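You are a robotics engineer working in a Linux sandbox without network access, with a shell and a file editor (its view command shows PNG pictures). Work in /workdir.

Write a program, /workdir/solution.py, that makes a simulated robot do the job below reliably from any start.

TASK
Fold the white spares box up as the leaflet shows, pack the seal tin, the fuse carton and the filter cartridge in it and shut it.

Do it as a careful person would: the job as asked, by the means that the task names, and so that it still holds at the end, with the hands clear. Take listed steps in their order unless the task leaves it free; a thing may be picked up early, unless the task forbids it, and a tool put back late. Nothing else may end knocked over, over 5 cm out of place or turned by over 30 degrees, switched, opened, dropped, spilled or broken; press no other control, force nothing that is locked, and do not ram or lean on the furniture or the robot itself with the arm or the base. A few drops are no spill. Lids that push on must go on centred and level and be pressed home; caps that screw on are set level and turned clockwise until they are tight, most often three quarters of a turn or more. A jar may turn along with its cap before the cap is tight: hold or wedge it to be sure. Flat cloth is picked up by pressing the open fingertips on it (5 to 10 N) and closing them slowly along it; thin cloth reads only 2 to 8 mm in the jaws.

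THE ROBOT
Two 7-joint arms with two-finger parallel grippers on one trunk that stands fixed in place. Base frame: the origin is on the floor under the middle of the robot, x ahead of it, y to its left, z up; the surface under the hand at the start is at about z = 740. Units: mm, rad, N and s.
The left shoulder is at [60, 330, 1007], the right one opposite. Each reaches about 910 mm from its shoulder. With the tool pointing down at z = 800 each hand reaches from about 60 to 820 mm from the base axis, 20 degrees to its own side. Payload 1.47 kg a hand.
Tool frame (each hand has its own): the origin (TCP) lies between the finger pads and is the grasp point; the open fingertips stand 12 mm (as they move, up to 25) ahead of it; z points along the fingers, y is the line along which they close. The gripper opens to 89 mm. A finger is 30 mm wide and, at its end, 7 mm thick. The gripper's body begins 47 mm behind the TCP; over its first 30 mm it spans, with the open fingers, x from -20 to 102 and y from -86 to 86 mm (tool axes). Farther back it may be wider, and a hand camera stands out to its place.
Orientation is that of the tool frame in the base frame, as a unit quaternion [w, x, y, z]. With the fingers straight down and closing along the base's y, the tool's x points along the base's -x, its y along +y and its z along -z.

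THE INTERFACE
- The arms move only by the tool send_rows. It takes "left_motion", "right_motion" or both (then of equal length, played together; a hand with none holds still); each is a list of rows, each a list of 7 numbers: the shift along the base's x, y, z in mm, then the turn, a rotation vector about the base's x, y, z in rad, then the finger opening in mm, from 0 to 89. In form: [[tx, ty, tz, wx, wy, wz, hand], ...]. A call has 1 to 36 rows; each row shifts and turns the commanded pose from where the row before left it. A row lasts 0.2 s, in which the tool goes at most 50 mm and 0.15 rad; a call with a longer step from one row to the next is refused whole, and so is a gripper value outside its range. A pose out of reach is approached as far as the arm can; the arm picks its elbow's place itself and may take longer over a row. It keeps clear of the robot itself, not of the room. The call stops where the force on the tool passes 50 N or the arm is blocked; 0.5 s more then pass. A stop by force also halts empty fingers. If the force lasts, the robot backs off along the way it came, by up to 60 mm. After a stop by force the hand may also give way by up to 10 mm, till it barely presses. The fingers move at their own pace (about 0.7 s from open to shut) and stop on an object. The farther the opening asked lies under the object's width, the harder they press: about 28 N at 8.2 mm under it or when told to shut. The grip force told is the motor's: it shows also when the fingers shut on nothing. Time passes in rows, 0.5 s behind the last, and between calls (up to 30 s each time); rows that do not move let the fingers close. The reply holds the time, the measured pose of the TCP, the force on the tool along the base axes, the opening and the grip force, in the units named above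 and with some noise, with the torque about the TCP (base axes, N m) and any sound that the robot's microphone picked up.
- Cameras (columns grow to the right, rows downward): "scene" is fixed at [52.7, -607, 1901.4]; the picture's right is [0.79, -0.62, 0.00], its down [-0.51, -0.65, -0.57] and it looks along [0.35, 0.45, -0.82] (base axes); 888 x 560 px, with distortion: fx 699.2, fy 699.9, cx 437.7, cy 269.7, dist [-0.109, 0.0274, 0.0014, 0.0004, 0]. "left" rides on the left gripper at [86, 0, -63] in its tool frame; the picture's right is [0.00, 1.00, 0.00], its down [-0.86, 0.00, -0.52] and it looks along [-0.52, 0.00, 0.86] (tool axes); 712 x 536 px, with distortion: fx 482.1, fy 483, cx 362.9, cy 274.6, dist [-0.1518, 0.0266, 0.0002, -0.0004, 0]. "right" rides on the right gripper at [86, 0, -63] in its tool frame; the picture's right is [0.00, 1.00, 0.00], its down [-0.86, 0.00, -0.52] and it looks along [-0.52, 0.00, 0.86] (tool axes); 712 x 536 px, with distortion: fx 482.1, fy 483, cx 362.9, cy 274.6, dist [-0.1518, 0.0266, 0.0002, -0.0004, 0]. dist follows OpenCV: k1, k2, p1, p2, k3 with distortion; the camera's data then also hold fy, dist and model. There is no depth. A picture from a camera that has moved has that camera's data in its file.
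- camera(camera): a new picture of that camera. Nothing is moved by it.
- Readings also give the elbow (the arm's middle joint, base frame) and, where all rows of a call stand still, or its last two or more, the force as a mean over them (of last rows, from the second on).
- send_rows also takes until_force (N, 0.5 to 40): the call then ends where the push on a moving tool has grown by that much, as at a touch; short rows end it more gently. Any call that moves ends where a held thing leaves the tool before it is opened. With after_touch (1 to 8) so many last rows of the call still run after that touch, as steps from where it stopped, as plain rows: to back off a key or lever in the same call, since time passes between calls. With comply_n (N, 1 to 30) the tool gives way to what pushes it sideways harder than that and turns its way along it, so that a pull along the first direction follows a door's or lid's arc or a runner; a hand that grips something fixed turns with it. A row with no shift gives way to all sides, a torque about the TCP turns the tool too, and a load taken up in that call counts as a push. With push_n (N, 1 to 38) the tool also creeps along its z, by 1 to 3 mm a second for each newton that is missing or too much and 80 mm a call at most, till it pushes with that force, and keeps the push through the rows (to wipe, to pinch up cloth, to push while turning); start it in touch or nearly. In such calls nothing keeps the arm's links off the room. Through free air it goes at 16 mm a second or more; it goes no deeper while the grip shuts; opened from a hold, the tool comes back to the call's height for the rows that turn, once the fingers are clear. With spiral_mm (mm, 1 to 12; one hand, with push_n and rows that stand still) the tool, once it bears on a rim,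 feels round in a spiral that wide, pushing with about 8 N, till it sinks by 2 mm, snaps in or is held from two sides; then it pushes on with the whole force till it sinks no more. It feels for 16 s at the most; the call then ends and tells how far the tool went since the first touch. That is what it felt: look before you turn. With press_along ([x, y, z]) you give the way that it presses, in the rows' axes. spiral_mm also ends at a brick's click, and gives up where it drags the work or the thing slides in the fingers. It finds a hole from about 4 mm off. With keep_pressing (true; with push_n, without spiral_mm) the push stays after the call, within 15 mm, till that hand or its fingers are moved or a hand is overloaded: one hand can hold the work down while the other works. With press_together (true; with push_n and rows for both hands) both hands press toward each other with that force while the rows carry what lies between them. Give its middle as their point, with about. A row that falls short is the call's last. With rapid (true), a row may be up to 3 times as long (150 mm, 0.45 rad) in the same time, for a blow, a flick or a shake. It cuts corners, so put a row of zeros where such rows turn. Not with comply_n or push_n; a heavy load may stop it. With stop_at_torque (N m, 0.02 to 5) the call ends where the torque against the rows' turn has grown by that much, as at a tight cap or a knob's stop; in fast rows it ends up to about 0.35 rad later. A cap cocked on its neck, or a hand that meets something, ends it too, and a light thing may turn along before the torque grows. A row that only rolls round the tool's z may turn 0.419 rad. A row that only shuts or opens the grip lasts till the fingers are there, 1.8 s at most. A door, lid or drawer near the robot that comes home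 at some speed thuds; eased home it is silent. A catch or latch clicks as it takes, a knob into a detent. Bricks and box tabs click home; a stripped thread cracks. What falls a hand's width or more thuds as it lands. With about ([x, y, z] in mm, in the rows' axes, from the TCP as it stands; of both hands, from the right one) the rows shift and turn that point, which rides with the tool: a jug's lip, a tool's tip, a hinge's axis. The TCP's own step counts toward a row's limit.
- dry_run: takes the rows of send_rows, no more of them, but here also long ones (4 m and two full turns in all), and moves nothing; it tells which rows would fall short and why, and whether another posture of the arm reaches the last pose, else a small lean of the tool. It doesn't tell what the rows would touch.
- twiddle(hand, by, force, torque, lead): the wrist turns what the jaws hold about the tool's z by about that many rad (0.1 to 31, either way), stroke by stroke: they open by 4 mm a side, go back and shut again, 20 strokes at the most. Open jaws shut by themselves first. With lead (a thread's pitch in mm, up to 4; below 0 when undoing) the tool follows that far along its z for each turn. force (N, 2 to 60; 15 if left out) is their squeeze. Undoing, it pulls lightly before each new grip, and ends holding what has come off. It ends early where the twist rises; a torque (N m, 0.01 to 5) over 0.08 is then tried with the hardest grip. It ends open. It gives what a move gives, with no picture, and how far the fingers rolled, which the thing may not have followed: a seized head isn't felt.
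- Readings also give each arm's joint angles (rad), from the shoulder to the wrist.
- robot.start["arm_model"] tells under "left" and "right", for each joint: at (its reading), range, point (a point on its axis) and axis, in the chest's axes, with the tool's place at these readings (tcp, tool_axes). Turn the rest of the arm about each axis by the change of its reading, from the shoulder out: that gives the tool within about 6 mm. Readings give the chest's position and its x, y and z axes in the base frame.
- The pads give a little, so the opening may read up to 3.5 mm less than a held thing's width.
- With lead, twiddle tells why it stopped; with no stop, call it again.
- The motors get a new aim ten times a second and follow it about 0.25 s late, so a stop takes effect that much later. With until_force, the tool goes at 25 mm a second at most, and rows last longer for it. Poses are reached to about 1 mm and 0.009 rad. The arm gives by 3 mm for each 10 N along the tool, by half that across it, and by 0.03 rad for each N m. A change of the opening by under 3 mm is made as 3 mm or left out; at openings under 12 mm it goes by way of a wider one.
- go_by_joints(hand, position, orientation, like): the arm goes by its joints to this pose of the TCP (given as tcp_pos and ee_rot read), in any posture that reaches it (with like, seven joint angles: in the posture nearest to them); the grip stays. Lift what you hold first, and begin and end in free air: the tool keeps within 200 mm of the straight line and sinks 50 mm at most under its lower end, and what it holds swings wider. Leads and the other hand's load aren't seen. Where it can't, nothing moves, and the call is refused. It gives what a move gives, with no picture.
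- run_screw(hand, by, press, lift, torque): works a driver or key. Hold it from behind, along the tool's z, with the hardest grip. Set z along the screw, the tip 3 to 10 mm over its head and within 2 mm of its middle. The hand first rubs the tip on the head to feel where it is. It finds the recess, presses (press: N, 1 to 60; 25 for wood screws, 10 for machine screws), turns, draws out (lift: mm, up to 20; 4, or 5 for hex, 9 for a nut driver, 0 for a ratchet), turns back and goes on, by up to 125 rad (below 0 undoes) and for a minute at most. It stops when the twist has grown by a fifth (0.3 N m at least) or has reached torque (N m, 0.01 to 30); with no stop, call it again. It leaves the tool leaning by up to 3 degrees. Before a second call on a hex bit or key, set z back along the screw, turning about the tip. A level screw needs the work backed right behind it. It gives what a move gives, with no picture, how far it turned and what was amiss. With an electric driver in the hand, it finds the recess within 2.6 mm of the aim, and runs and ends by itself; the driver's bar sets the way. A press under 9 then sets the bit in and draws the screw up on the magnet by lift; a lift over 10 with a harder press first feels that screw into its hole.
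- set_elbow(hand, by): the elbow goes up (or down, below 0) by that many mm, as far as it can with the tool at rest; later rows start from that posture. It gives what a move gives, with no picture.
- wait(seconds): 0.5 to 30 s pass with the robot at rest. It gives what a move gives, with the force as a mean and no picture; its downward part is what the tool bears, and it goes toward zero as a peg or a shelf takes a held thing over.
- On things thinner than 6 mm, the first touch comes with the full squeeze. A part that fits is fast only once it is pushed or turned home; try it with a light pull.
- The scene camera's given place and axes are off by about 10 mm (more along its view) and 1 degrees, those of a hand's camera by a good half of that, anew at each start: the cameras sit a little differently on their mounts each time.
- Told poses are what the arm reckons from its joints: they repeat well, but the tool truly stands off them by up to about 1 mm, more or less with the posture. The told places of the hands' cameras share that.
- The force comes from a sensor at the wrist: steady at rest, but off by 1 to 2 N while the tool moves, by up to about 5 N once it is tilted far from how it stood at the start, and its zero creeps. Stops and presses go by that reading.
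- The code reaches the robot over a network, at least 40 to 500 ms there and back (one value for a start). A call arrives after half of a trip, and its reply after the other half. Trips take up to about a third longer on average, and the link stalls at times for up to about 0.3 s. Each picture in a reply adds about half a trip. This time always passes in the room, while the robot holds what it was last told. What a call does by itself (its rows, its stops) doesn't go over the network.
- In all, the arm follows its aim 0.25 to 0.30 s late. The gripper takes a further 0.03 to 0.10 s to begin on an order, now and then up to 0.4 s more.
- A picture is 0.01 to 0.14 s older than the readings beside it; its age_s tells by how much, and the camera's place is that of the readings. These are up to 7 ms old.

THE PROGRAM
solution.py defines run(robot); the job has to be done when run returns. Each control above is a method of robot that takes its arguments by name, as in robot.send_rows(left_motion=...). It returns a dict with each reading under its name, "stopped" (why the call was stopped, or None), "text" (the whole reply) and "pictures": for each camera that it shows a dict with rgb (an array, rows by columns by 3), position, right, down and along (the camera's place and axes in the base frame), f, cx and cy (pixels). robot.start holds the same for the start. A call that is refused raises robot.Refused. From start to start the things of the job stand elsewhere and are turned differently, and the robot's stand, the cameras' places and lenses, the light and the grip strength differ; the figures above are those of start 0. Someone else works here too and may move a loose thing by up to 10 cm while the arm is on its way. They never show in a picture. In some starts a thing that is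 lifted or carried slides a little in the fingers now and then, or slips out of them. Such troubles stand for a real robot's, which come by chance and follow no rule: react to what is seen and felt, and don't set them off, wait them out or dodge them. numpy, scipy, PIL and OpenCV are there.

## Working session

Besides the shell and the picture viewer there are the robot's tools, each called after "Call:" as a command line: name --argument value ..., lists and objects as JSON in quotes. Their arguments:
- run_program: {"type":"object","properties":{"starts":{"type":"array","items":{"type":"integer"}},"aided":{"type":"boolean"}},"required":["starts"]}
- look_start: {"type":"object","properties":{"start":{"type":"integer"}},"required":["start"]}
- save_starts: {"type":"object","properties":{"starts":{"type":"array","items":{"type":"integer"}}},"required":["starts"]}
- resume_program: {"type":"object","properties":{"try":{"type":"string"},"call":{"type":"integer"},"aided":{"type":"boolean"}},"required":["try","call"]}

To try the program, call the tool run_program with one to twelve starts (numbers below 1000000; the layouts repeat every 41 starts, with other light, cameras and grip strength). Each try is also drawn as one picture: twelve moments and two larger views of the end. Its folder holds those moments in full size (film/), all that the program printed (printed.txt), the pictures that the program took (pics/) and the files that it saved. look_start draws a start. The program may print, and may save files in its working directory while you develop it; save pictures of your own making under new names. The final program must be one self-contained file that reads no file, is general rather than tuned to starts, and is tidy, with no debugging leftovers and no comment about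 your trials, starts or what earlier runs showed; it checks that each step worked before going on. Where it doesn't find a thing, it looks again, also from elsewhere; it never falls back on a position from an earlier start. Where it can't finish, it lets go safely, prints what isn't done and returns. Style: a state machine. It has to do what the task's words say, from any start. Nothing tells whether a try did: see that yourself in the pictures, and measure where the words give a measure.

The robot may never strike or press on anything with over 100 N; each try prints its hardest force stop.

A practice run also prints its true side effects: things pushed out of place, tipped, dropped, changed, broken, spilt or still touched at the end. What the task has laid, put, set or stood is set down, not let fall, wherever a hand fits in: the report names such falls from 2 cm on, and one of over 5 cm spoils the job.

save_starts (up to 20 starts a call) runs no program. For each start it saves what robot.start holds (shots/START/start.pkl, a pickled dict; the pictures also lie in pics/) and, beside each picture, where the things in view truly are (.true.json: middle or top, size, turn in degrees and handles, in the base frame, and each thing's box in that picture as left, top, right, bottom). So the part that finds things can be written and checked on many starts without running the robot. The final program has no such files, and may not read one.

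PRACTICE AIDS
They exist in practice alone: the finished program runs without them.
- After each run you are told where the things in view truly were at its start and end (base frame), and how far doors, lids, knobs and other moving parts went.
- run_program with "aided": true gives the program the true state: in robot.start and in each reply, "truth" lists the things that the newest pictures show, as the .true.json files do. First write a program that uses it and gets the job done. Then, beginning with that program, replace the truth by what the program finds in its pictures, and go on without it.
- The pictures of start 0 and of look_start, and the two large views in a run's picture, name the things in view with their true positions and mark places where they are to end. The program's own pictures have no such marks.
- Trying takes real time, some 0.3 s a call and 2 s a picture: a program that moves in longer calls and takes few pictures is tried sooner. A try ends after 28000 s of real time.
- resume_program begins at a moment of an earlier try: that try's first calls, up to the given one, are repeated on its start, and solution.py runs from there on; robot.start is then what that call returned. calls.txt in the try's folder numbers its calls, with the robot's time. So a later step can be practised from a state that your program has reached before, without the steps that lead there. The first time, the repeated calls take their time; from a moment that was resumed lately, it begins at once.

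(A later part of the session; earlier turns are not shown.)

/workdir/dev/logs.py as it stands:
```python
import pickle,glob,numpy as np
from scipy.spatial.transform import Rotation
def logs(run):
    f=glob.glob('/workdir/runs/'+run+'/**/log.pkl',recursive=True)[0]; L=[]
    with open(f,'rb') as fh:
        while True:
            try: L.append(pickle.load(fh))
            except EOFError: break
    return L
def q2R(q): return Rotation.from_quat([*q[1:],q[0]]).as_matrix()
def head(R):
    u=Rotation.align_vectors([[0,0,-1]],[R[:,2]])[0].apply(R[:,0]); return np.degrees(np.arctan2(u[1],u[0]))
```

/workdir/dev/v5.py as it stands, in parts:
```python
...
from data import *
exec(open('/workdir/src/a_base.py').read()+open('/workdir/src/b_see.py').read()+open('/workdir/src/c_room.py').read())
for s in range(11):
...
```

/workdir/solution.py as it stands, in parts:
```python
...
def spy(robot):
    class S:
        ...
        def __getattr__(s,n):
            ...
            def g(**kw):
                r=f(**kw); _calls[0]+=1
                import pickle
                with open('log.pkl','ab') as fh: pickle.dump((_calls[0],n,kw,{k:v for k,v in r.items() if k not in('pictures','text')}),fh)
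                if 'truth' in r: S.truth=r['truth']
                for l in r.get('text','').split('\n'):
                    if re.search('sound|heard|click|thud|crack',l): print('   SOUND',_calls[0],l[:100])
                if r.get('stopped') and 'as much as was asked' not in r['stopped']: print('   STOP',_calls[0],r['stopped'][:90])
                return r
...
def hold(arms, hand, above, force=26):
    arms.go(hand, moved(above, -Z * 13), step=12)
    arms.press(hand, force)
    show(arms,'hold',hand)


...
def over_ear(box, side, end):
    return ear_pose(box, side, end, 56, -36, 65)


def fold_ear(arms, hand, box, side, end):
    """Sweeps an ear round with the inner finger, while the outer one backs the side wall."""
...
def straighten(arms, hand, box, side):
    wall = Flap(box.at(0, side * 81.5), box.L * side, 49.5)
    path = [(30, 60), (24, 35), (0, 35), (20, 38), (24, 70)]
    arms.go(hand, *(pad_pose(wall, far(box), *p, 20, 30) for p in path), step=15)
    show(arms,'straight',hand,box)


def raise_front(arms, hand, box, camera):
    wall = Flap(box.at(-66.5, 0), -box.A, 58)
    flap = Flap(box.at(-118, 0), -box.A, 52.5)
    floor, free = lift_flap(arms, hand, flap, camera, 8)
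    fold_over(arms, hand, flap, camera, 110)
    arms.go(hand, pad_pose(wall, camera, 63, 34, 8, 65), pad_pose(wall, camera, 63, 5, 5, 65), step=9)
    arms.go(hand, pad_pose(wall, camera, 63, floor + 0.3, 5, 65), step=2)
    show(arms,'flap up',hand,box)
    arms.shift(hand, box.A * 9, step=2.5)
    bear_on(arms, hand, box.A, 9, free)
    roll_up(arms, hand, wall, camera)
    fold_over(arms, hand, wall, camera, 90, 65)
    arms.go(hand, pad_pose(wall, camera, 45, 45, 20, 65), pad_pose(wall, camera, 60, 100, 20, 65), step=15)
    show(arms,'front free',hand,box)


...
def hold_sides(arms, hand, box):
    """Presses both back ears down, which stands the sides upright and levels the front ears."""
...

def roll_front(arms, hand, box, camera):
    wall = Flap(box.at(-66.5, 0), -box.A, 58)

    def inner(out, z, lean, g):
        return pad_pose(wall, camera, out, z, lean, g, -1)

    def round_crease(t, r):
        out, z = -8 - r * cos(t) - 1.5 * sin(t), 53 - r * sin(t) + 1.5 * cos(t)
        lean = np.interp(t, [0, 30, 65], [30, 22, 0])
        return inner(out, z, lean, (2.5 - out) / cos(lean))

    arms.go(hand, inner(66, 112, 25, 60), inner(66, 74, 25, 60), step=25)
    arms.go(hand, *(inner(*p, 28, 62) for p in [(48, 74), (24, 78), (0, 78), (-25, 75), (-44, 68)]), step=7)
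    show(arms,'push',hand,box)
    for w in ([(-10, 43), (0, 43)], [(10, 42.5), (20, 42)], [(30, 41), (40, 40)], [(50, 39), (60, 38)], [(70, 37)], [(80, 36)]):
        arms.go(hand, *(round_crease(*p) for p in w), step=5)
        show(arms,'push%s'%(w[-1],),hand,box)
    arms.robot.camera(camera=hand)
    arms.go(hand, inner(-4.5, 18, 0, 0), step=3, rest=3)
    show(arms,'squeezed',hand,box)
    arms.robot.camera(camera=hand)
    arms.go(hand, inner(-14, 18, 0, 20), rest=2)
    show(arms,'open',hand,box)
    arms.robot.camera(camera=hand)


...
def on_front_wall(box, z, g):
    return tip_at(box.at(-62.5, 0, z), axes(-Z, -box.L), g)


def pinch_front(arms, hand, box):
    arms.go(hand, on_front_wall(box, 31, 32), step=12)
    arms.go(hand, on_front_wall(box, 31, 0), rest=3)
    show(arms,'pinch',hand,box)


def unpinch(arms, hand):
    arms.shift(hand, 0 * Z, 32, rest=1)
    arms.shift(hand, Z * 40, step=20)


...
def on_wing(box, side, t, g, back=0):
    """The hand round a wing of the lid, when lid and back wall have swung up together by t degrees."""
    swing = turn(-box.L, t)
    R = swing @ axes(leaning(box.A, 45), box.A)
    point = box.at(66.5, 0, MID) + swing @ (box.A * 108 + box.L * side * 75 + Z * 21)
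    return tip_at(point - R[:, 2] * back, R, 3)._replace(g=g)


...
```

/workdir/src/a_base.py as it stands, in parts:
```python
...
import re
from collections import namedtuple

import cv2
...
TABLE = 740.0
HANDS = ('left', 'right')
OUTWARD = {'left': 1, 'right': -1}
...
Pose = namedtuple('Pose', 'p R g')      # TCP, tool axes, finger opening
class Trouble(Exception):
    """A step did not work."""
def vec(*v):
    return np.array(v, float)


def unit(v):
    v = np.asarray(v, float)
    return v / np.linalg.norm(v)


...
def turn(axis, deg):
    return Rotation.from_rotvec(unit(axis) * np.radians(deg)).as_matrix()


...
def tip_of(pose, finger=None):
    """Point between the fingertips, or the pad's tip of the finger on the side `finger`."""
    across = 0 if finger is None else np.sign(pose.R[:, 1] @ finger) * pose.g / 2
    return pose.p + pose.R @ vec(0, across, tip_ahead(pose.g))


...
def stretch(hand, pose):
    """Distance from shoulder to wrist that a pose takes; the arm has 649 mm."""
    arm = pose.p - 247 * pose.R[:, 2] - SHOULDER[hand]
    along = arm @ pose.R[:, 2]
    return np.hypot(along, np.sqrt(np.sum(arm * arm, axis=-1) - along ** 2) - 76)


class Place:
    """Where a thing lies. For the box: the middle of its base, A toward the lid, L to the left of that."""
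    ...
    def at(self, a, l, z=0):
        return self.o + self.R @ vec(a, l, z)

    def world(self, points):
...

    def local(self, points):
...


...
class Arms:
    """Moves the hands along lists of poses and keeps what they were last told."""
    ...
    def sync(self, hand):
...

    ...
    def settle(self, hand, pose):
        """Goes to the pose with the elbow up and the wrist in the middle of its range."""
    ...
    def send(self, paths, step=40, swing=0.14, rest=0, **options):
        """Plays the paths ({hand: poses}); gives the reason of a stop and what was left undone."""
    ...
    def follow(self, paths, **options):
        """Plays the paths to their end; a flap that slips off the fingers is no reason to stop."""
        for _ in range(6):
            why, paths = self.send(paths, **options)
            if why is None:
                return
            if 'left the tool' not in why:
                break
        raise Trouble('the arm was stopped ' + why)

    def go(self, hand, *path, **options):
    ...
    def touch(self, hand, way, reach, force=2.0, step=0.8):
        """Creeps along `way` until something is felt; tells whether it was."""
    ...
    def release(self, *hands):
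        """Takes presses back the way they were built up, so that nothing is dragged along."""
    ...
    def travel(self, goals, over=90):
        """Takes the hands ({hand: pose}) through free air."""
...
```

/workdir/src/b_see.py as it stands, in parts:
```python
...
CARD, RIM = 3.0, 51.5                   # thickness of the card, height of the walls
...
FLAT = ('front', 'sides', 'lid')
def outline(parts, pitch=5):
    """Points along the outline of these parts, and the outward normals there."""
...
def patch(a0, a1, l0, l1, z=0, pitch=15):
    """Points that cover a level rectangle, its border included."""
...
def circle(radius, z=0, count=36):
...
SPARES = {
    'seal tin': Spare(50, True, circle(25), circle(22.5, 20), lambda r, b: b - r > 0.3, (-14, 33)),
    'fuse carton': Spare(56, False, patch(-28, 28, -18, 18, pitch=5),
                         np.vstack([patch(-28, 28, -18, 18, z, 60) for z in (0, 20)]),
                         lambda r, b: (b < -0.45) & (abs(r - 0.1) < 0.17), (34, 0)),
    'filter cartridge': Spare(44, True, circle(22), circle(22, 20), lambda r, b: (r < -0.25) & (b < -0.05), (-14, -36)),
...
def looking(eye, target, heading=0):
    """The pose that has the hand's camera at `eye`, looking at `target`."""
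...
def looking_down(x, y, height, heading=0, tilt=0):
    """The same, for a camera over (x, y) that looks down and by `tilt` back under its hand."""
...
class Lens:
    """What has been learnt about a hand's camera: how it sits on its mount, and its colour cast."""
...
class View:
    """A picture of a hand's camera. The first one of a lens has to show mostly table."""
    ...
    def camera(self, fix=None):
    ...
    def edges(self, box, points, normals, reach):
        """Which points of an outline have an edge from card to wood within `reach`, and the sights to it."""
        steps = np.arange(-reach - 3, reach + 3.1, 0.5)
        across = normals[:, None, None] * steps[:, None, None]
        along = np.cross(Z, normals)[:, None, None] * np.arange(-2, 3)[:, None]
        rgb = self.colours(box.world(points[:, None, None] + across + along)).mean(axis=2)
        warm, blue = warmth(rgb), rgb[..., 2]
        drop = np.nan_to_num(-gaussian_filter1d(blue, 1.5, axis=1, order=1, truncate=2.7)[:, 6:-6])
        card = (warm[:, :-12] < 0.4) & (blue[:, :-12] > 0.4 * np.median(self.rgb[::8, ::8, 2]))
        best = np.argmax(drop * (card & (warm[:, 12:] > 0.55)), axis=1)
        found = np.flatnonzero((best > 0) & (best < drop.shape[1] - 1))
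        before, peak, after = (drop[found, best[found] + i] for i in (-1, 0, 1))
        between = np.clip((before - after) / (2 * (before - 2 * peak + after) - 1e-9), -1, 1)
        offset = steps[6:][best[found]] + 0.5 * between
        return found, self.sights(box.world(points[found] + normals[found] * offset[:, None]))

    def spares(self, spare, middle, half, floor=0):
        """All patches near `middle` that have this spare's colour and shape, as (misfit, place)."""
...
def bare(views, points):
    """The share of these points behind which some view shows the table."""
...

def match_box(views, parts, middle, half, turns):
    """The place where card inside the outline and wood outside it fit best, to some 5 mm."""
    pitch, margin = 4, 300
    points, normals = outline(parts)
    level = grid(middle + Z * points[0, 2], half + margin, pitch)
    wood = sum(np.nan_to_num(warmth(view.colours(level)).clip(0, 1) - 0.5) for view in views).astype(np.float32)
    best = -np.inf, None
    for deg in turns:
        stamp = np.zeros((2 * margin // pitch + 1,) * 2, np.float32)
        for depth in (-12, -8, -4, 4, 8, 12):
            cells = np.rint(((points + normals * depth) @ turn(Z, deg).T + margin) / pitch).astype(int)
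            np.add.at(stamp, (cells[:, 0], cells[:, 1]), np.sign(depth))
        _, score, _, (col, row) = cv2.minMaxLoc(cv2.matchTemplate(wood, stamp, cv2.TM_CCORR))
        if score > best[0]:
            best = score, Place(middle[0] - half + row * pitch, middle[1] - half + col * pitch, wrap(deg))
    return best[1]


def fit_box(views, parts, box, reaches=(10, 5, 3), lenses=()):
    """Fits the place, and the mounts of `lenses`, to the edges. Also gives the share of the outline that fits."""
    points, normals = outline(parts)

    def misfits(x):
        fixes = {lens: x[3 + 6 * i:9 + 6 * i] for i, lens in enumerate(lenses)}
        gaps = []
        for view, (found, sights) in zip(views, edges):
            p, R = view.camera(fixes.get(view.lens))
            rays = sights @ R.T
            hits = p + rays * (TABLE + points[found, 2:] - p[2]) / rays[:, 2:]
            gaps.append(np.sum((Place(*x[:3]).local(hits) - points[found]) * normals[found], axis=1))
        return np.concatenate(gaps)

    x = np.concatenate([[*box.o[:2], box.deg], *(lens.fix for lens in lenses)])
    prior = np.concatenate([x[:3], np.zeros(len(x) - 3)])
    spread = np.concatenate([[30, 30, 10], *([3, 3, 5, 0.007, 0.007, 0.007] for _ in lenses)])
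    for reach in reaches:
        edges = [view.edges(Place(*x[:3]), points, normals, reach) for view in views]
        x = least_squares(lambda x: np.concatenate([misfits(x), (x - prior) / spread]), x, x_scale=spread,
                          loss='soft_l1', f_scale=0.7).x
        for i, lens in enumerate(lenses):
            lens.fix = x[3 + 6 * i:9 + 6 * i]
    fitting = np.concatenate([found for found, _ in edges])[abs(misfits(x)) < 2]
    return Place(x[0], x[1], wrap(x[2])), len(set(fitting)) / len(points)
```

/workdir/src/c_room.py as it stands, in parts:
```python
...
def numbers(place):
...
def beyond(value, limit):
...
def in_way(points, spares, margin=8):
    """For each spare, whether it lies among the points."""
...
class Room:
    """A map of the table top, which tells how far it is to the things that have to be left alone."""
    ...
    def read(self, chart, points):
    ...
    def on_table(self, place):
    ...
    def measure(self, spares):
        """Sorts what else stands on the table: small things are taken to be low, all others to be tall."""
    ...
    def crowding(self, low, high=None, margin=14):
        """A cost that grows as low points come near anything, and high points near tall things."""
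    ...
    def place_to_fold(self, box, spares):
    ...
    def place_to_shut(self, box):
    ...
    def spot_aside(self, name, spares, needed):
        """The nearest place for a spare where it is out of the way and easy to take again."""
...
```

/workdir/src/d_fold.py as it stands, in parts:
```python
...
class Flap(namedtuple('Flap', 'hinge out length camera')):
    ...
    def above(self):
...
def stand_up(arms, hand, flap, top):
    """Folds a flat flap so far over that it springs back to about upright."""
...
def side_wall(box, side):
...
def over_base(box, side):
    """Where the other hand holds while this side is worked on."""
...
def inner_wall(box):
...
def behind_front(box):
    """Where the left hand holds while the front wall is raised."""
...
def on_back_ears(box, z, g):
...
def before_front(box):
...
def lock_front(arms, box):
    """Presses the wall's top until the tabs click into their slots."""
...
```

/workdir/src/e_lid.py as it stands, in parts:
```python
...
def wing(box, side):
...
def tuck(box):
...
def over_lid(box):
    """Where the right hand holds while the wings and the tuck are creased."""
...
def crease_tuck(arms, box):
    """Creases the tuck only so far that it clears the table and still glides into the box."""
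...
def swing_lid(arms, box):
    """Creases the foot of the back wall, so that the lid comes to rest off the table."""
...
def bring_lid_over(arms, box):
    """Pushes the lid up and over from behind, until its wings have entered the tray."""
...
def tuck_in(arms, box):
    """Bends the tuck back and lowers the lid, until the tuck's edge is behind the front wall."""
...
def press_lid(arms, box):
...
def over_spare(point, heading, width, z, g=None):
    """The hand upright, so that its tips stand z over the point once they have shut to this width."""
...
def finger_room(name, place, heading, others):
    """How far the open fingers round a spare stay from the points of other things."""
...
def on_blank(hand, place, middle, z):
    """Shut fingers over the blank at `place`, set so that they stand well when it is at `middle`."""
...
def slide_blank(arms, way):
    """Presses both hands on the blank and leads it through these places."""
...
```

View /workdir/tmp/a.png

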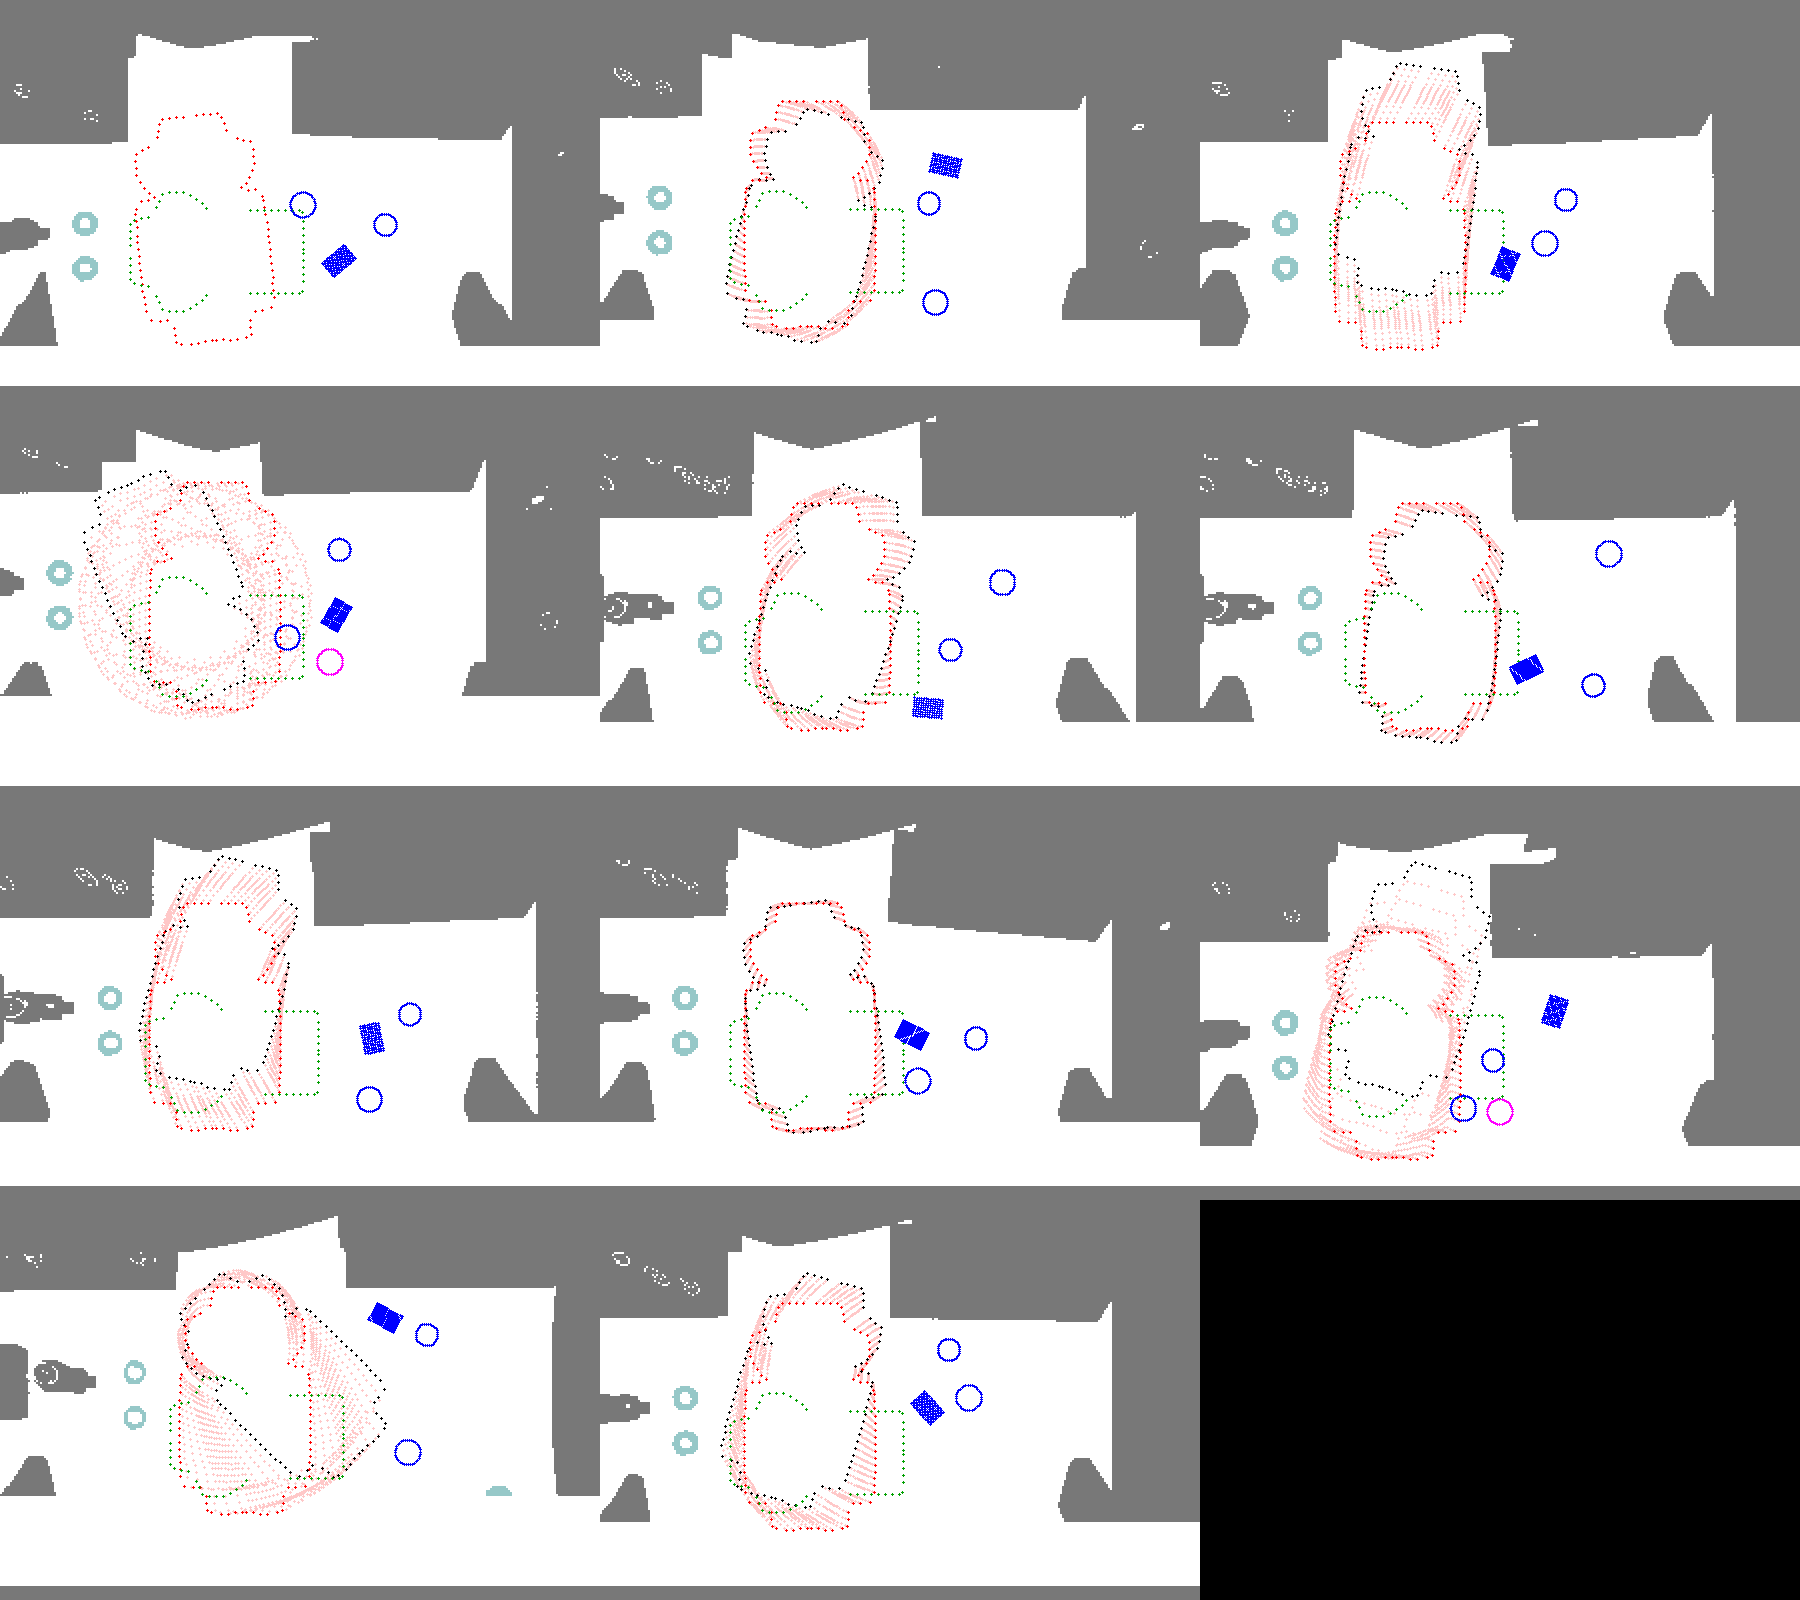

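```bash
cd /workdir && python - <<'EOF'
p='/workdir/src/b_see.py'; s=open(p).read()
s=s.replace("""        found = np.flatnonzero((best > 0) & (best < drop.shape[1] - 1))
""","""        facing = np.sum((box.local(self.camera()[0]) - points) * normals, axis=1) > 0
        found = np.flatnonzero((best > 0) & (best < drop.shape[1] - 1) & ~(facing & (points[:, 2] > CARD)))
""")
s=s.replace("""def match_box(""",'''def shifted(views, parts, box):
    """Whether the table shows where these parts are thought to lie."""
    points, normals = outline(parts)
    return bare(views, box.world(points - normals * 6)) * len(points) > 4


def match_box(''')
old=s[s.index("    fitting = np.concatenate("):]
s=s.replace(old,'''    return Place(x[0], x[1], wrap(x[2]))


def showing(views, part, box):
    """The share of a part's outline that has an edge in some view."""
    points, normals = outline([part])
    return len({i for view in views for i in view.edges(box, points, normals, 3)[0]}) / len(points)
''')
s=s.replace('''"""Fits the place, and the mounts of `lenses`, to the edges. Also gives the share of the outline that fits."""''','''"""Fits the place, and the mounts of `lenses`, to the edges of these parts."""''')
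open(p,'w').write(s)
EOF
cat > src/f_job.py <<'EOF'


# ---------------------------------------------------------------- the job

OTHER = {'left': 'right', 'right': 'left'}
PARKED = {hand: looking_down(430, 420 * OUTWARD[hand], 460, 0, 10) for hand in HANDS}
OVERVIEW = {'left': looking_down(540, 250, 500), 'right': looking_down(540, -170, 500)}
SURVEY = {'left': [looking_down(500, 280, 420, 80, 22), looking_down(520, 90, 420, -80)],
          'right': [looking_down(470, -120, 400, -80, 26), looking_down(500, 70, 420, 80)]}
SEARCH = [('right', -40, 80), ('right', -440, -80), ('right', -260, 80), ('left', 420, 80), ('left', 140, -80)]
HAND_HIGH = np.vstack([patch(-50, 50, -86, 86, pitch=50), patch(50, 115, -20, 20, pitch=40)])
WALLS = np.vstack([patch(-57, -57, -78, 78, pitch=4), patch(62, 62, -78, 78, pitch=4),
                   patch(-57, 62, -78, -78, pitch=4), patch(-57, 62, 78, 78, pitch=4)])


class Job:
    """A state machine: each state is a method that names the next state."""

    # For each state: how often it may be entered, and where to go on after trouble in it.
    STATES = {
        'survey': (3, 'survey'),
        'inspect_tray': (30, 'inspect_tray'),
        'plan': (20, 'inspect_tray'),
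        'make_room': (8, 'inspect_tray'),
        'drag': (9, 'inspect_tray'),
        'raise_sides': (4, 'inspect_tray'),
        'fold_ears': (3, 'inspect_tray'),
        'raise_front': (3, 'inspect_tray'),
        'roll_front': (4, 'inspect_tray'),
        'pack': (12, 'inspect_tray'),
        'inspect_lid': (12, 'inspect_lid'),
        'turn_tray': (4, 'inspect_lid'),
        'crease': (3, 'inspect_lid'),
        'raise_lid': (3, 'inspect_lid'),
        'shut': (3, 'inspect_shut'),
        'inspect_shut': (4, 'inspect_shut'),
    }

    def __init__(self, robot):
        self.robot, self.arms = robot, Arms(robot)
        self.lenses = {hand: Lens() for hand in HANDS}
        self.box = self.room = self.way = self.needed = self.todo = self.carried = None
        self.spares = {}
        self.undone = ['folding the box', 'packing the spares', 'shutting the lid']

    def run(self):
        state, visits = 'survey', Counter()
        while state != 'done':
            visits[state] += 1
            limit, after_trouble = self.STATES[state]
            if visits[state] > limit:
                print('Giving up at %s.' % state)
                break
            try:
                state = getattr(self, state)()
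            except (Trouble, self.robot.Refused) as trouble:
                print('Trouble in %s: %s' % (state, trouble))
                self.back_off()
                state = after_trouble
        self.back_off()
        print('Not done: %s.' % ', '.join(self.undone) if self.undone else 'The box is folded, packed and shut.')

    def finished(self, step):
        self.undone = [other for other in self.undone if other != step]

    def back_off(self):
        """Sets down what is carried, lets go of all else and takes the hands clear."""
        arms = self.arms

        def let_go(hand):
            if arms.width(hand) > arms.aim[hand].g + 2:
                arms.shift(hand, 0 * Z, min(89, arms.width(hand) + 16), rest=2)

        steps = [lambda: arms.release(*HANDS), self.put_back, *(partial(let_go, hand) for hand in HANDS),
                 lambda: arms.travel(PARKED, over=200), *(partial(arms.settle, h, PARKED[h]) for h in HANDS)]
        for step in steps:
            for hand in HANDS:
                arms.sync(hand)
            with suppress(Trouble, self.robot.Refused):
                step()

    # ---- looking

    def view(self, hand):
        return View(self.robot.camera(camera=hand)['pictures'][hand], self.lenses[hand])

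    def watching(self, hand, aside, a=35, height=450):
        target = self.box.at(a, 0)
        return looking(target + Y * aside * OUTWARD[hand] + Z * height, target)

    def locate(self, sure, maybe, aside, a):
        """Finds the box by a part that is sure to show; gives the views and which other parts show too."""
        for shift in (0, 60):
            self.arms.travel({hand: self.watching(hand, aside + shift, a - shift) for hand in HANDS}, over=130)
            views = [self.view(hand) for hand in HANDS]
            for guess in (lambda: self.box, lambda: match_box(views, [sure], self.box.o, 140,
                                                              self.box.deg + np.arange(-48, 49, 3))):
                box = fit_box(views, [sure], guess(), (14, 7, 3))
                if showing(views, sure, box) > 0.7:
                    parts = [part for part in maybe if showing(views, part, box) > 0.6]
                    self.box = fit_box(views, [sure, *parts], box, (4, 3))
                    return views, parts
        raise Trouble('the box is not to be seen')

    def confirm(self, parts, hands=HANDS):
        if shifted([self.view(hand) for hand in hands], parts, self.box):
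            raise Trouble('the box has moved')

    def spot(self, name, views, middle=vec(520, 0, 0), half=560, floor=0):
        """Notes where a spare shows best in these views; tells whether it does."""
        spare = SPARES[name]
        found = [(misfit, place) for view in views for misfit, place in view.spares(spare, middle, half, floor)
                 if misfit < (1.3 if spare.round else 2.2) and self.room.on_table(place)]
        if found:
            self.spares[name] = min(found, key=lambda item: item[0])[1]
        return bool(found)

    def search(self, names):
        """Looks from one place after another until all these spares are found."""
        for hand, y, heading in SEARCH:
            if not names:
                return
            self.arms.travel({hand: looking_down(self.room.edge + 190, y, 410, heading, 27),
                              OTHER[hand]: PARKED[OTHER[hand]]}, over=250)
            views = [self.view(hand)]
            names = [name for name in SPARES if not self.spot(name, views) and name in names]
        if names:
            raise Trouble('not to be seen: ' + ', '.join(names))

    # ---- handling the spares

    def points_of(self, names):
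        return np.vstack([self.spares[name].world(SPARES[name].body) for name in names])

    def grip_for(self, name):
        """The best hand and heading to take a spare with, and the room that the fingers have then."""
        spare, place = SPARES[name], self.spares[name]
        others = self.points_of([other for other in SPARES if other != name])
        if 'folding the box' not in self.undone:
            others = np.vstack([others, self.box.world(WALLS)])
        choices = []
        for hand in HANDS:
            for heading in range(-90, 91, 10) if spare.round else wrap(place.deg + vec(90, -90)):
                room = finger_room(name, place, heading, others)
                cost = beyond(10, room) ** 2 + (heading / 45) ** 2 + beyond(abs(heading), 130)
                cost += 10 * self.room.crowding(place.o[None], Place(*place.o[:2], heading).world(HAND_HIGH))
                reach = stretch(hand, over_spare(place.o, heading, spare.width, 75))
                choices.append((cost + reach / 50 + beyond(reach, 620) ** 2, hand, heading, room))
        return min(choices)[1:]

    def first_to_take(self, name):
        """This spare, or else the neighbour that leaves the fingers no room at it."""
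        if self.grip_for(name)[2] > 2:
            return name
        others = [other for other in SPARES if other != name and not self.packed(other)]
        return min(others, key=lambda other: gap(self.points_of([name]), self.points_of([other])), default=name)

    def take(self, name):
        """Looks at a spare from close by and grips it. Tells whether it was still there."""
        arms, width, place = self.arms, SPARES[name].width, self.spares[name]
        hand, heading, _ = self.grip_for(name)
        arms.travel({hand: over_spare(place.o, heading, width, 75, width + 24),
                     OTHER[hand]: self.watching(OTHER[hand], 280)}, over=100)
        view = self.view(hand)
        if not self.spot(name, [view], place.o, 130) and bare([view], place.world(circle(10, 20))) > 0.3:
            self.search([name])
            return False
        if np.linalg.norm(self.spares[name].o - place.o) > 12:
            return False
        heading += 0 if SPARES[name].round else wrap(2 * (self.spares[name].deg - place.deg)) / 2
        point = self.spares[name].o
        arms.go(hand, over_spare(point, heading, width, 27, width + 12), step=20)
        if arms.touch(hand, -Z, 20, force=4, step=4):
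            raise Trouble('the fingers came down on something')
        arms.shift(hand, 0 * Z, width - 9, rest=3)
        if abs(arms.width(hand) - width) > 4.5:
            raise Trouble('the %s is not between the fingers' % name)
        self.carried = hand, name, point, heading
        return True

    def carry(self, *stations):
        """Takes the spare through these (point, heading, height of its underside)."""
        hand, name, _, _ = self.carried
        width = SPARES[name].width
        why, _ = self.arms.send({hand: [over_spare(point, heading, width, z + 7) for point, heading, z in stations]},
                                step=24, swing=0.12)
        if self.arms.width(hand) < width - 6:
            self.carried = None
            raise Trouble('the %s slipped out of the fingers' % name)
        if why:
            raise Trouble('the arm was stopped ' + why)

    def set_down(self, point, heading):
        """Lowers the spare until it stands, lets go and looks where it is."""
        arms, (hand, name, _, _) = self.arms, self.carried
        self.carry((point, heading, 28))
        arms.touch(hand, -Z, 33, force=2.5, step=2.5)
        if tip_of(arms.pose(hand))[2] > TABLE + 24:
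            raise Trouble('the %s came down on something' % name)
        arms.shift(hand, 0 * Z, SPARES[name].width + 7, rest=2)
        self.carried, self.spares[name] = None, Place(*point[:2], heading + 90)
        arms.go(hand, over_spare(point, heading, SPARES[name].width, 60, SPARES[name].width + 7),
                over_spare(point, heading, SPARES[name].width, 90, 89), step=20)

    def put_back(self):
        if self.carried:
            _, _, point, heading = self.carried
            hand = self.carried[0]
            self.carry((tip_of(self.arms.aim[hand]) * (1, 1, 0) + Z * TABLE, heading, 64), (point, heading, 64))
            self.set_down(point, heading)

    def packed(self, name):
        a, l, _ = self.box.local(self.points_of([name])).T
        return a.min() > -52 and a.max() < 60 and abs(l).max() < 72

    def spot_in_tray(self, name):
        """The spare's own place in the tray, or the nearest one that is still free."""
        spare = SPARES[name]
        others = [other for other in SPARES if other != name]
        others = np.vstack([WALLS, self.box.local(self.points_of(others))])
        spots = np.vstack([[*spare.spot, 0], patch(-26, 38, -36, 36, pitch=4)])
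        fingers = patch(-15, 15, -spare.width / 2 - 14, spare.width / 2 + 14, pitch=5)
        room = gap(spots[:, None] + np.vstack([spare.body @ turn(Z, 90).T, fingers]), others)
        return self.box.world(spots[np.argmin(np.linalg.norm(spots - spots[0], axis=1) + 30 * beyond(4, room))])

    # ---- the states

    def survey(self):
        """Finds the blank, the spares and the free table, and learns how the cameras sit."""
        arms = self.arms
        arms.follow({hand: [Pose(vec(400, 260 * OUTWARD[hand], 1130), arms.aim[hand].R, 89)] for hand in HANDS})
        for hand in HANDS:
            arms.settle(hand, OVERVIEW[hand])
        views = [self.view(hand) for hand in HANDS]
        for hand in HANDS:
            for pose in SURVEY[hand]:
                arms.travel({hand: pose, OTHER[hand]: PARKED[OTHER[hand]]}, over=300)
                views.append(self.view(hand))
        box = match_box(views, FLAT, vec(540, 60, TABLE), 300, range(-180, 180, 4))
        self.box = fit_box(views, FLAT, box, (14, 7, 5, 4, 3), list(self.lenses.values()))
        if np.mean([showing(views, part, self.box) for part in FLAT]) < 0.6:
            raise Trouble('the blank is not to be seen')
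        self.room = Room(views, self.box)
        self.search([name for name in SPARES if not self.spot(name, views)])
        self.room.measure(self.spares)
        return 'plan'

    def inspect_tray(self):
        """Looks how far the tray has come, which checks the last step and tells the next one."""
        views, parts = self.locate('lid', ('front', 'sides', 'rim'), 125, 35)
        box = self.box
        for name, place in list(self.spares.items()):
            self.spot(name, views, place.o, 150)
        if 'sides' in parts and 'front' in parts:
            return 'plan'
        if bare(views, box.world(patch(-165, -140, -60, 60))) < 0.2 or 'front' in parts:
            self.todo = [side for side in (-1, 1) if bare(views, box.world(patch(-40, 40, side * 104, side * 122))) < 0.8]
            if self.todo:
                return 'raise_sides'
            self.todo = [(side, end) for side in (1, -1) for end in (-1, 1)
                         if bare(views, box.world(patch(end * 100, end * 112, side * 84, side * 84, 36, 4))) < 0.5]
            return 'fold_ears' if self.todo else 'raise_front'
        if 'rim' not in parts or bare(views, box.world(patch(-110, -90, -60, 60))) < 0.8:
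            return 'roll_front'
        self.finished('folding the box')
        return 'pack'

    def plan(self):
        """Decides whether the blank can be folded where it lies, and what is in the way."""
        goal = self.room.place_to_fold(self.box, self.spares)
        self.way = [] if goal is self.box else self.room.way(self.box, goal, BLANK, self.spares)
        self.needed = np.vstack([goal.world(FOLD_LOW), *(place.world(BLANK) for place in self.way)])
        self.todo = [name for name, hit in zip(self.spares, in_way(self.needed[:, :2], self.spares)) if hit]
        if self.todo:
            return 'make_room'
        self.todo = [-1, 1]
        return 'drag' if self.way else 'raise_sides'

    def make_room(self):
        name = self.first_to_take(self.todo[0])
        aside = self.room.spot_aside(name, self.spares, self.needed).o
        if self.take(name):
            _, _, point, heading = self.carried
            self.carry((point, heading, 28), (aside, heading, 28))
            self.set_down(aside, heading)
        return 'inspect_tray'

    def drag(self):
        """Slides the blank along its way, as far as the wrists can turn with it."""
        way = list(takewhile(lambda place: abs(place.deg - self.way[0].deg) < 62, self.way))
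        way = way[:1] + way[:0:-3][::-1]
        middle = Place(*np.mean([numbers(way[0]), numbers(way[-1])], axis=0))
        self.arms.travel({hand: on_blank(hand, way[0], middle, 25) for hand in HANDS}, over=130)
        self.confirm(FLAT)
        slide_blank(self.arms, way)
        self.box = Place(*way[-1].o[:2], wrap(way[-1].deg))
        return 'inspect_tray'

    def raise_sides(self):
        for side in self.todo:
            hand, holder = HAND_AT[side], HAND_AT[-side]
            self.arms.travel({hand: side_wall(self.box, side).above(), holder: over_base(self.box, side)})
            self.confirm(('front', 'lid'))
            hold(self.arms, holder, 26)
            stand_up(self.arms, hand, side_wall(self.box, side), 156)
        return 'inspect_tray'

    def fold_ears(self):
        arms, box = self.arms, self.box
        for side, ears in groupby(self.todo, key=lambda ear: ear[0]):
            hand, holder, ends = HAND_AT[side], HAND_AT[-side], [end for _, end in ears]
            arms.travel({hand: over_ear(box, side, ends[0]), holder: over_base(box, side)})
            self.confirm(('front', 'lid'))
            hold(arms, holder, 26)
            for end in ends:
                arms.travel({hand: over_ear(box, side, end)}, over=75)
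                fold_ear(arms, box, side, end)
            straighten(arms, box, side)
        return 'inspect_tray'

    def raise_front(self):
        self.arms.travel({'right': inner_wall(self.box).above(), 'left': behind_front(self.box)})
        self.confirm(('front', 'lid'))
        hold(self.arms, 'left', 28)
        raise_front(self.arms, self.box)
        return 'inspect_tray'

    def roll_front(self):
        arms, box = self.arms, self.box
        arms.travel({'right': before_front(box), 'left': on_back_ears(box, 80, 89)}, over=120)
        self.confirm(('lid',), ['left'])
        hold_sides(arms, box)
        roll_front(arms, box)
        lock_front(arms, box)
        return 'inspect_tray'

    def pack(self):
        loose = [name for name in SPARES if not self.packed(name)]
        if not loose:
            self.finished('packing the spares')
            return 'turn_tray'
        name = self.first_to_take(loose[0])
        if self.take(name):
            hand, _, point, heading = self.carried
            spot, way = self.spot_in_tray(name), self.box.o - point
            before = point + unit(way) * beyond(np.linalg.norm(way), 150)
            self.carry((point, heading, 28), (before, heading, 28), (before, heading, 64), (spot, self.box.deg, 64))
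            self.confirm(('lid',), [OTHER[hand]])
            self.set_down(spot, self.box.deg)
            if not self.spot(name, [self.view(h) for h in HANDS], spot, 80, CARD):
                self.search([name])
        return 'pack'

    def inspect_lid(self):
        """Looks how far the lid has come, which checks the last step and tells the next one."""
        views, parts = self.locate('rim', ('lid',), 150, 85)
        box = self.box
        if 'lid' in parts and self.room.place_to_shut(box) is not box:
            return 'turn_tray'
        self.todo = [side for side in (1, -1) if bare(views, box.world(patch(175, 205, side * 100, side * 112))) < 0.8]
        self.todo += [0] * int(bare(views, box.world(patch(272, 275, -45, 45))) < 0.5)
        return 'crease' if self.todo else 'raise_lid'

    def turn_tray(self):
        """Takes the tray by its front wall and swings it round, so that both hands reach its lid."""
        arms = self.arms
        way = self.room.way(self.box, self.room.place_to_shut(self.box), TRAY, {})
        arms.travel({'right': on_front_wall(self.box, 70, 32), 'left': self.watching('left', 280)}, over=100)
        self.confirm(('lid',), ['left'])
        pinch_front(arms, self.box)
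        arms.go('right', *(on_front_wall(place, 31, 0) for place in way[:0:-3][::-1]), step=12, swing=0.07)
        unpinch(arms)
        self.box = way[-1]
        return 'inspect_lid'

    def crease(self):
        """Folds the wings (sides 1 and -1) and the tuck (0) while the lid still lies flat."""
        arms, box = self.arms, self.box
        flaps = [wing(box, side) if side else tuck(box) for side in self.todo]
        arms.travel({'left': flaps[0].above(), 'right': over_lid(box)})
        hold(arms, 'right', 26)
        for side, flap in zip(self.todo, flaps):
            if flap is not flaps[0]:
                arms.travel({'left': flap.above()})
            if side:
                stand_up(arms, 'left', flap, 172)
            else:
                crease_tuck(arms, box)
        return 'inspect_lid'

    def raise_lid(self):
        arms, box = self.arms, self.box
        arms.travel({'right': on_front_wall(box, 70, 32, l=-55), 'left': on_wing(box, 0, 30, 55)}, over=100)
        pinch_front(arms, box, -55)
        swing_lid(arms, box)
        unpinch(arms)
        return 'shut'

    def shut(self):
        bring_lid_over(self.arms, self.box)
        tuck_in(self.arms, self.box)
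        press_lid(self.arms, self.box)
        return 'inspect_shut'

    def inspect_shut(self):
        target = self.box.at(0, 0, RIM)
        self.arms.travel({'right': looking(self.box.at(-230, 0, 300), target),
                          'left': looking(self.box.at(230, 0, 300), target)}, over=150)
        views = [self.view(hand) for hand in HANDS]
        self.finished('shutting the lid')
        return 'done'


def run(robot):
    Job(robot).run()
EOF
python - <<'EOF'
p='/workdir/src/a_base.py'; s=open(p).read()
s=s.replace("from collections import namedtuple\n","from collections import Counter, namedtuple\nfrom contextlib import suppress\nfrom functools import partial\nfrom itertools import groupby, takewhile\n")
open(p,'w').write(s)
EOF
cat > src/dbg.py <<'EOF'


# ---- development aids
import pickle, sys, traceback
_calls=[0]; _prev=[]; TRUTH={}
def spy(robot):
    class S:
        start=robot.start; Refused=robot.Refused
        def __getattr__(s,n):
            f=getattr(robot,n)
            def g(**kw):
                r=f(**kw); _calls[0]+=1
                st=[fr.name for fr in traceback.extract_stack()[:-1] if fr.filename.endswith('solution.py') and fr.name not in('run','send','follow','go','w','<lambda>','<listcomp>','note')]
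                d={k:v for k,v in r.items() if k not in('pictures','text')}; d['stack']=st; d['box']=numbers(JOB.box) if JOB.box else None
                with open('log.pkl','ab') as fh: pickle.dump((_calls[0],n,kw,d),fh)
                for t in r.get('truth',[]): TRUTH[t['name']]=t
                if r.get('heard'): print('   heard #%d'%_calls[0],r['heard'],st[-2:])
                why=r.get('stopped')
                if why and 'as much as was asked' not in why and 'left the tool' not in why: print('   STOP #%d'%_calls[0],why[:90],st[-3:])
                return r
            return g
    return S()
def ang(T):
    s=['%s=%.0f'%(''.join(w[0] for w in n.split()[3:]).upper() if len(n.split())>4 else n.split()[3],t['now']) for n,t in sorted(T.items()) if 'now' in t and abs(t['now'])>=1 and n.startswith('white')]
    b=T.get('white spares box')
    if b: s+=['@%.0f,%.0f,%.0f'%(*b['centre'][:2],wrap(b['yaw']+90))]+(['TILT%s'%b['tilt']] if b['tilt'] else [])
    return s
def _wrap(name):
    f=getattr(Job,name)
    def w(self):
        try: nxt=f(self)
        except Trouble: nxt='!'; raise
        finally:
            a=ang(TRUTH); e=''
            b=TRUTH.get('white spares box')
            if b and self.box and name.startswith(('inspect','survey')): e='err %.0f,%.0f,%.1f'%(*(self.box.o[:2]-b['centre'][:2]),wrap(self.box.deg-b['yaw']-90))
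            print('%s #%d t%.0f %s'%(name,_calls[0],self.arms.read['time_s'],e),' '.join(x for x in a if x not in _prev)); _prev[:]=a
            with open('state_%03d.pkl'%_calls[0],'wb') as fh: pickle.dump(dict(lens={h:(l.fix,l.gain) for h,l in self.lenses.items()},box=self.box and numbers(self.box),spares={n:numbers(p) for n,p in self.spares.items()},undone=self.undone),fh)
        return nxt
    setattr(Job,name,w)
for _n in Job.STATES: _wrap(_n)
def run(robot):
    global JOB
    JOB=Job(spy(robot)); JOB.run()
EOF
cat > dev/mk.sh <<'EOF'
#!/bin/bash
# dev/mk.sh [clean | extra files]
cd /workdir
if [ "$1" = clean ]; then cat src/[a-f]_*.py > solution.py; else cat src/[a-f]_*.py src/dbg.py "$@" > solution.py; fi
python -m py_compile solution.py
EOF
cat > dev/log.py <<'EOF'
# dev/log.py RUN a b : the calls a..b of a run
import sys; sys.path.insert(0,'/workdir/dev')
from logs import *
def wrap(d): return (d+180)%360-180
def ang(T):
    s=['%s=%.0f'%(''.join(w[0] for w in n.split()[3:]).upper() if len(n.split())>4 else n.split()[3],t['now']) for n,t in sorted(T.items()) if 'now' in t and abs(t['now'])>=1 and n.startswith('white')]
    b=T.get('white spares box')
    if b: s+=['@%.0f,%.0f,%.0f'%(*b['centre'][:2],wrap(b['yaw']+90))]+(['TILT%s'%b['tilt']] if b['tilt'] else [])
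    s+=['%s@%.0f,%.0f,%.0f'%(n.split()[1][:4],*t['centre'][:2],t['centre'][2]-740) for n,t in T.items() if n in('seal tin','fuse carton','filter cartridge')]
    return s
if __name__=='__main__':
  T={}; prev=[]; a,b=int(sys.argv[2]),int(sys.argv[3])
  for n,name,kw,r in logs(sys.argv[1]):
    for t in r.get('truth',[]): T[t['name']]=t
    now=ang(T)
    if a<=n<=b and name!='camera':
        bx=r['box']; R=Rotation.from_euler('z',bx[2] if bx is not None else 0,degrees=True).as_matrix(); o=np.array([*bx[:2],740]) if bx is not None else 0
        s='%d t%.0f %s'%(n,r['time_s'],'.'.join(r['stack'][-2:]))
        for h in('left','right'):
            if h+'_motion' in kw or kw.get('hand')==h:
                w=r[h+'_width']; tip=r[h+'_tcp_pos']+q2R(r[h+'_ee_rot'])[:,2]*np.interp(w,[0,10,30,50,70,89],[24.6,25,24.9,22.8,19,12.1])
                s+=' |%s %s f=%s w%.1f'%(h[0],','.join('%.0f'%v for v in (tip-o)@R),','.join('%.0f'%v for v in np.array(r[h+'_wrist_force'])@R),w)
        print(s,'STOP' if r.get('stopped') else '',r.get('heard',''),'|',' '.join(w for w in now if w not in prev))
    if name!='camera' or not a<=n<=b: prev=now
EOF
dev/mk.sh && python -m pyflakes solution.py 2>&1 | head; wc solution.py
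```

```text
python3.13: No module named pyflakes
 1455  8330 66849 solution.py
```

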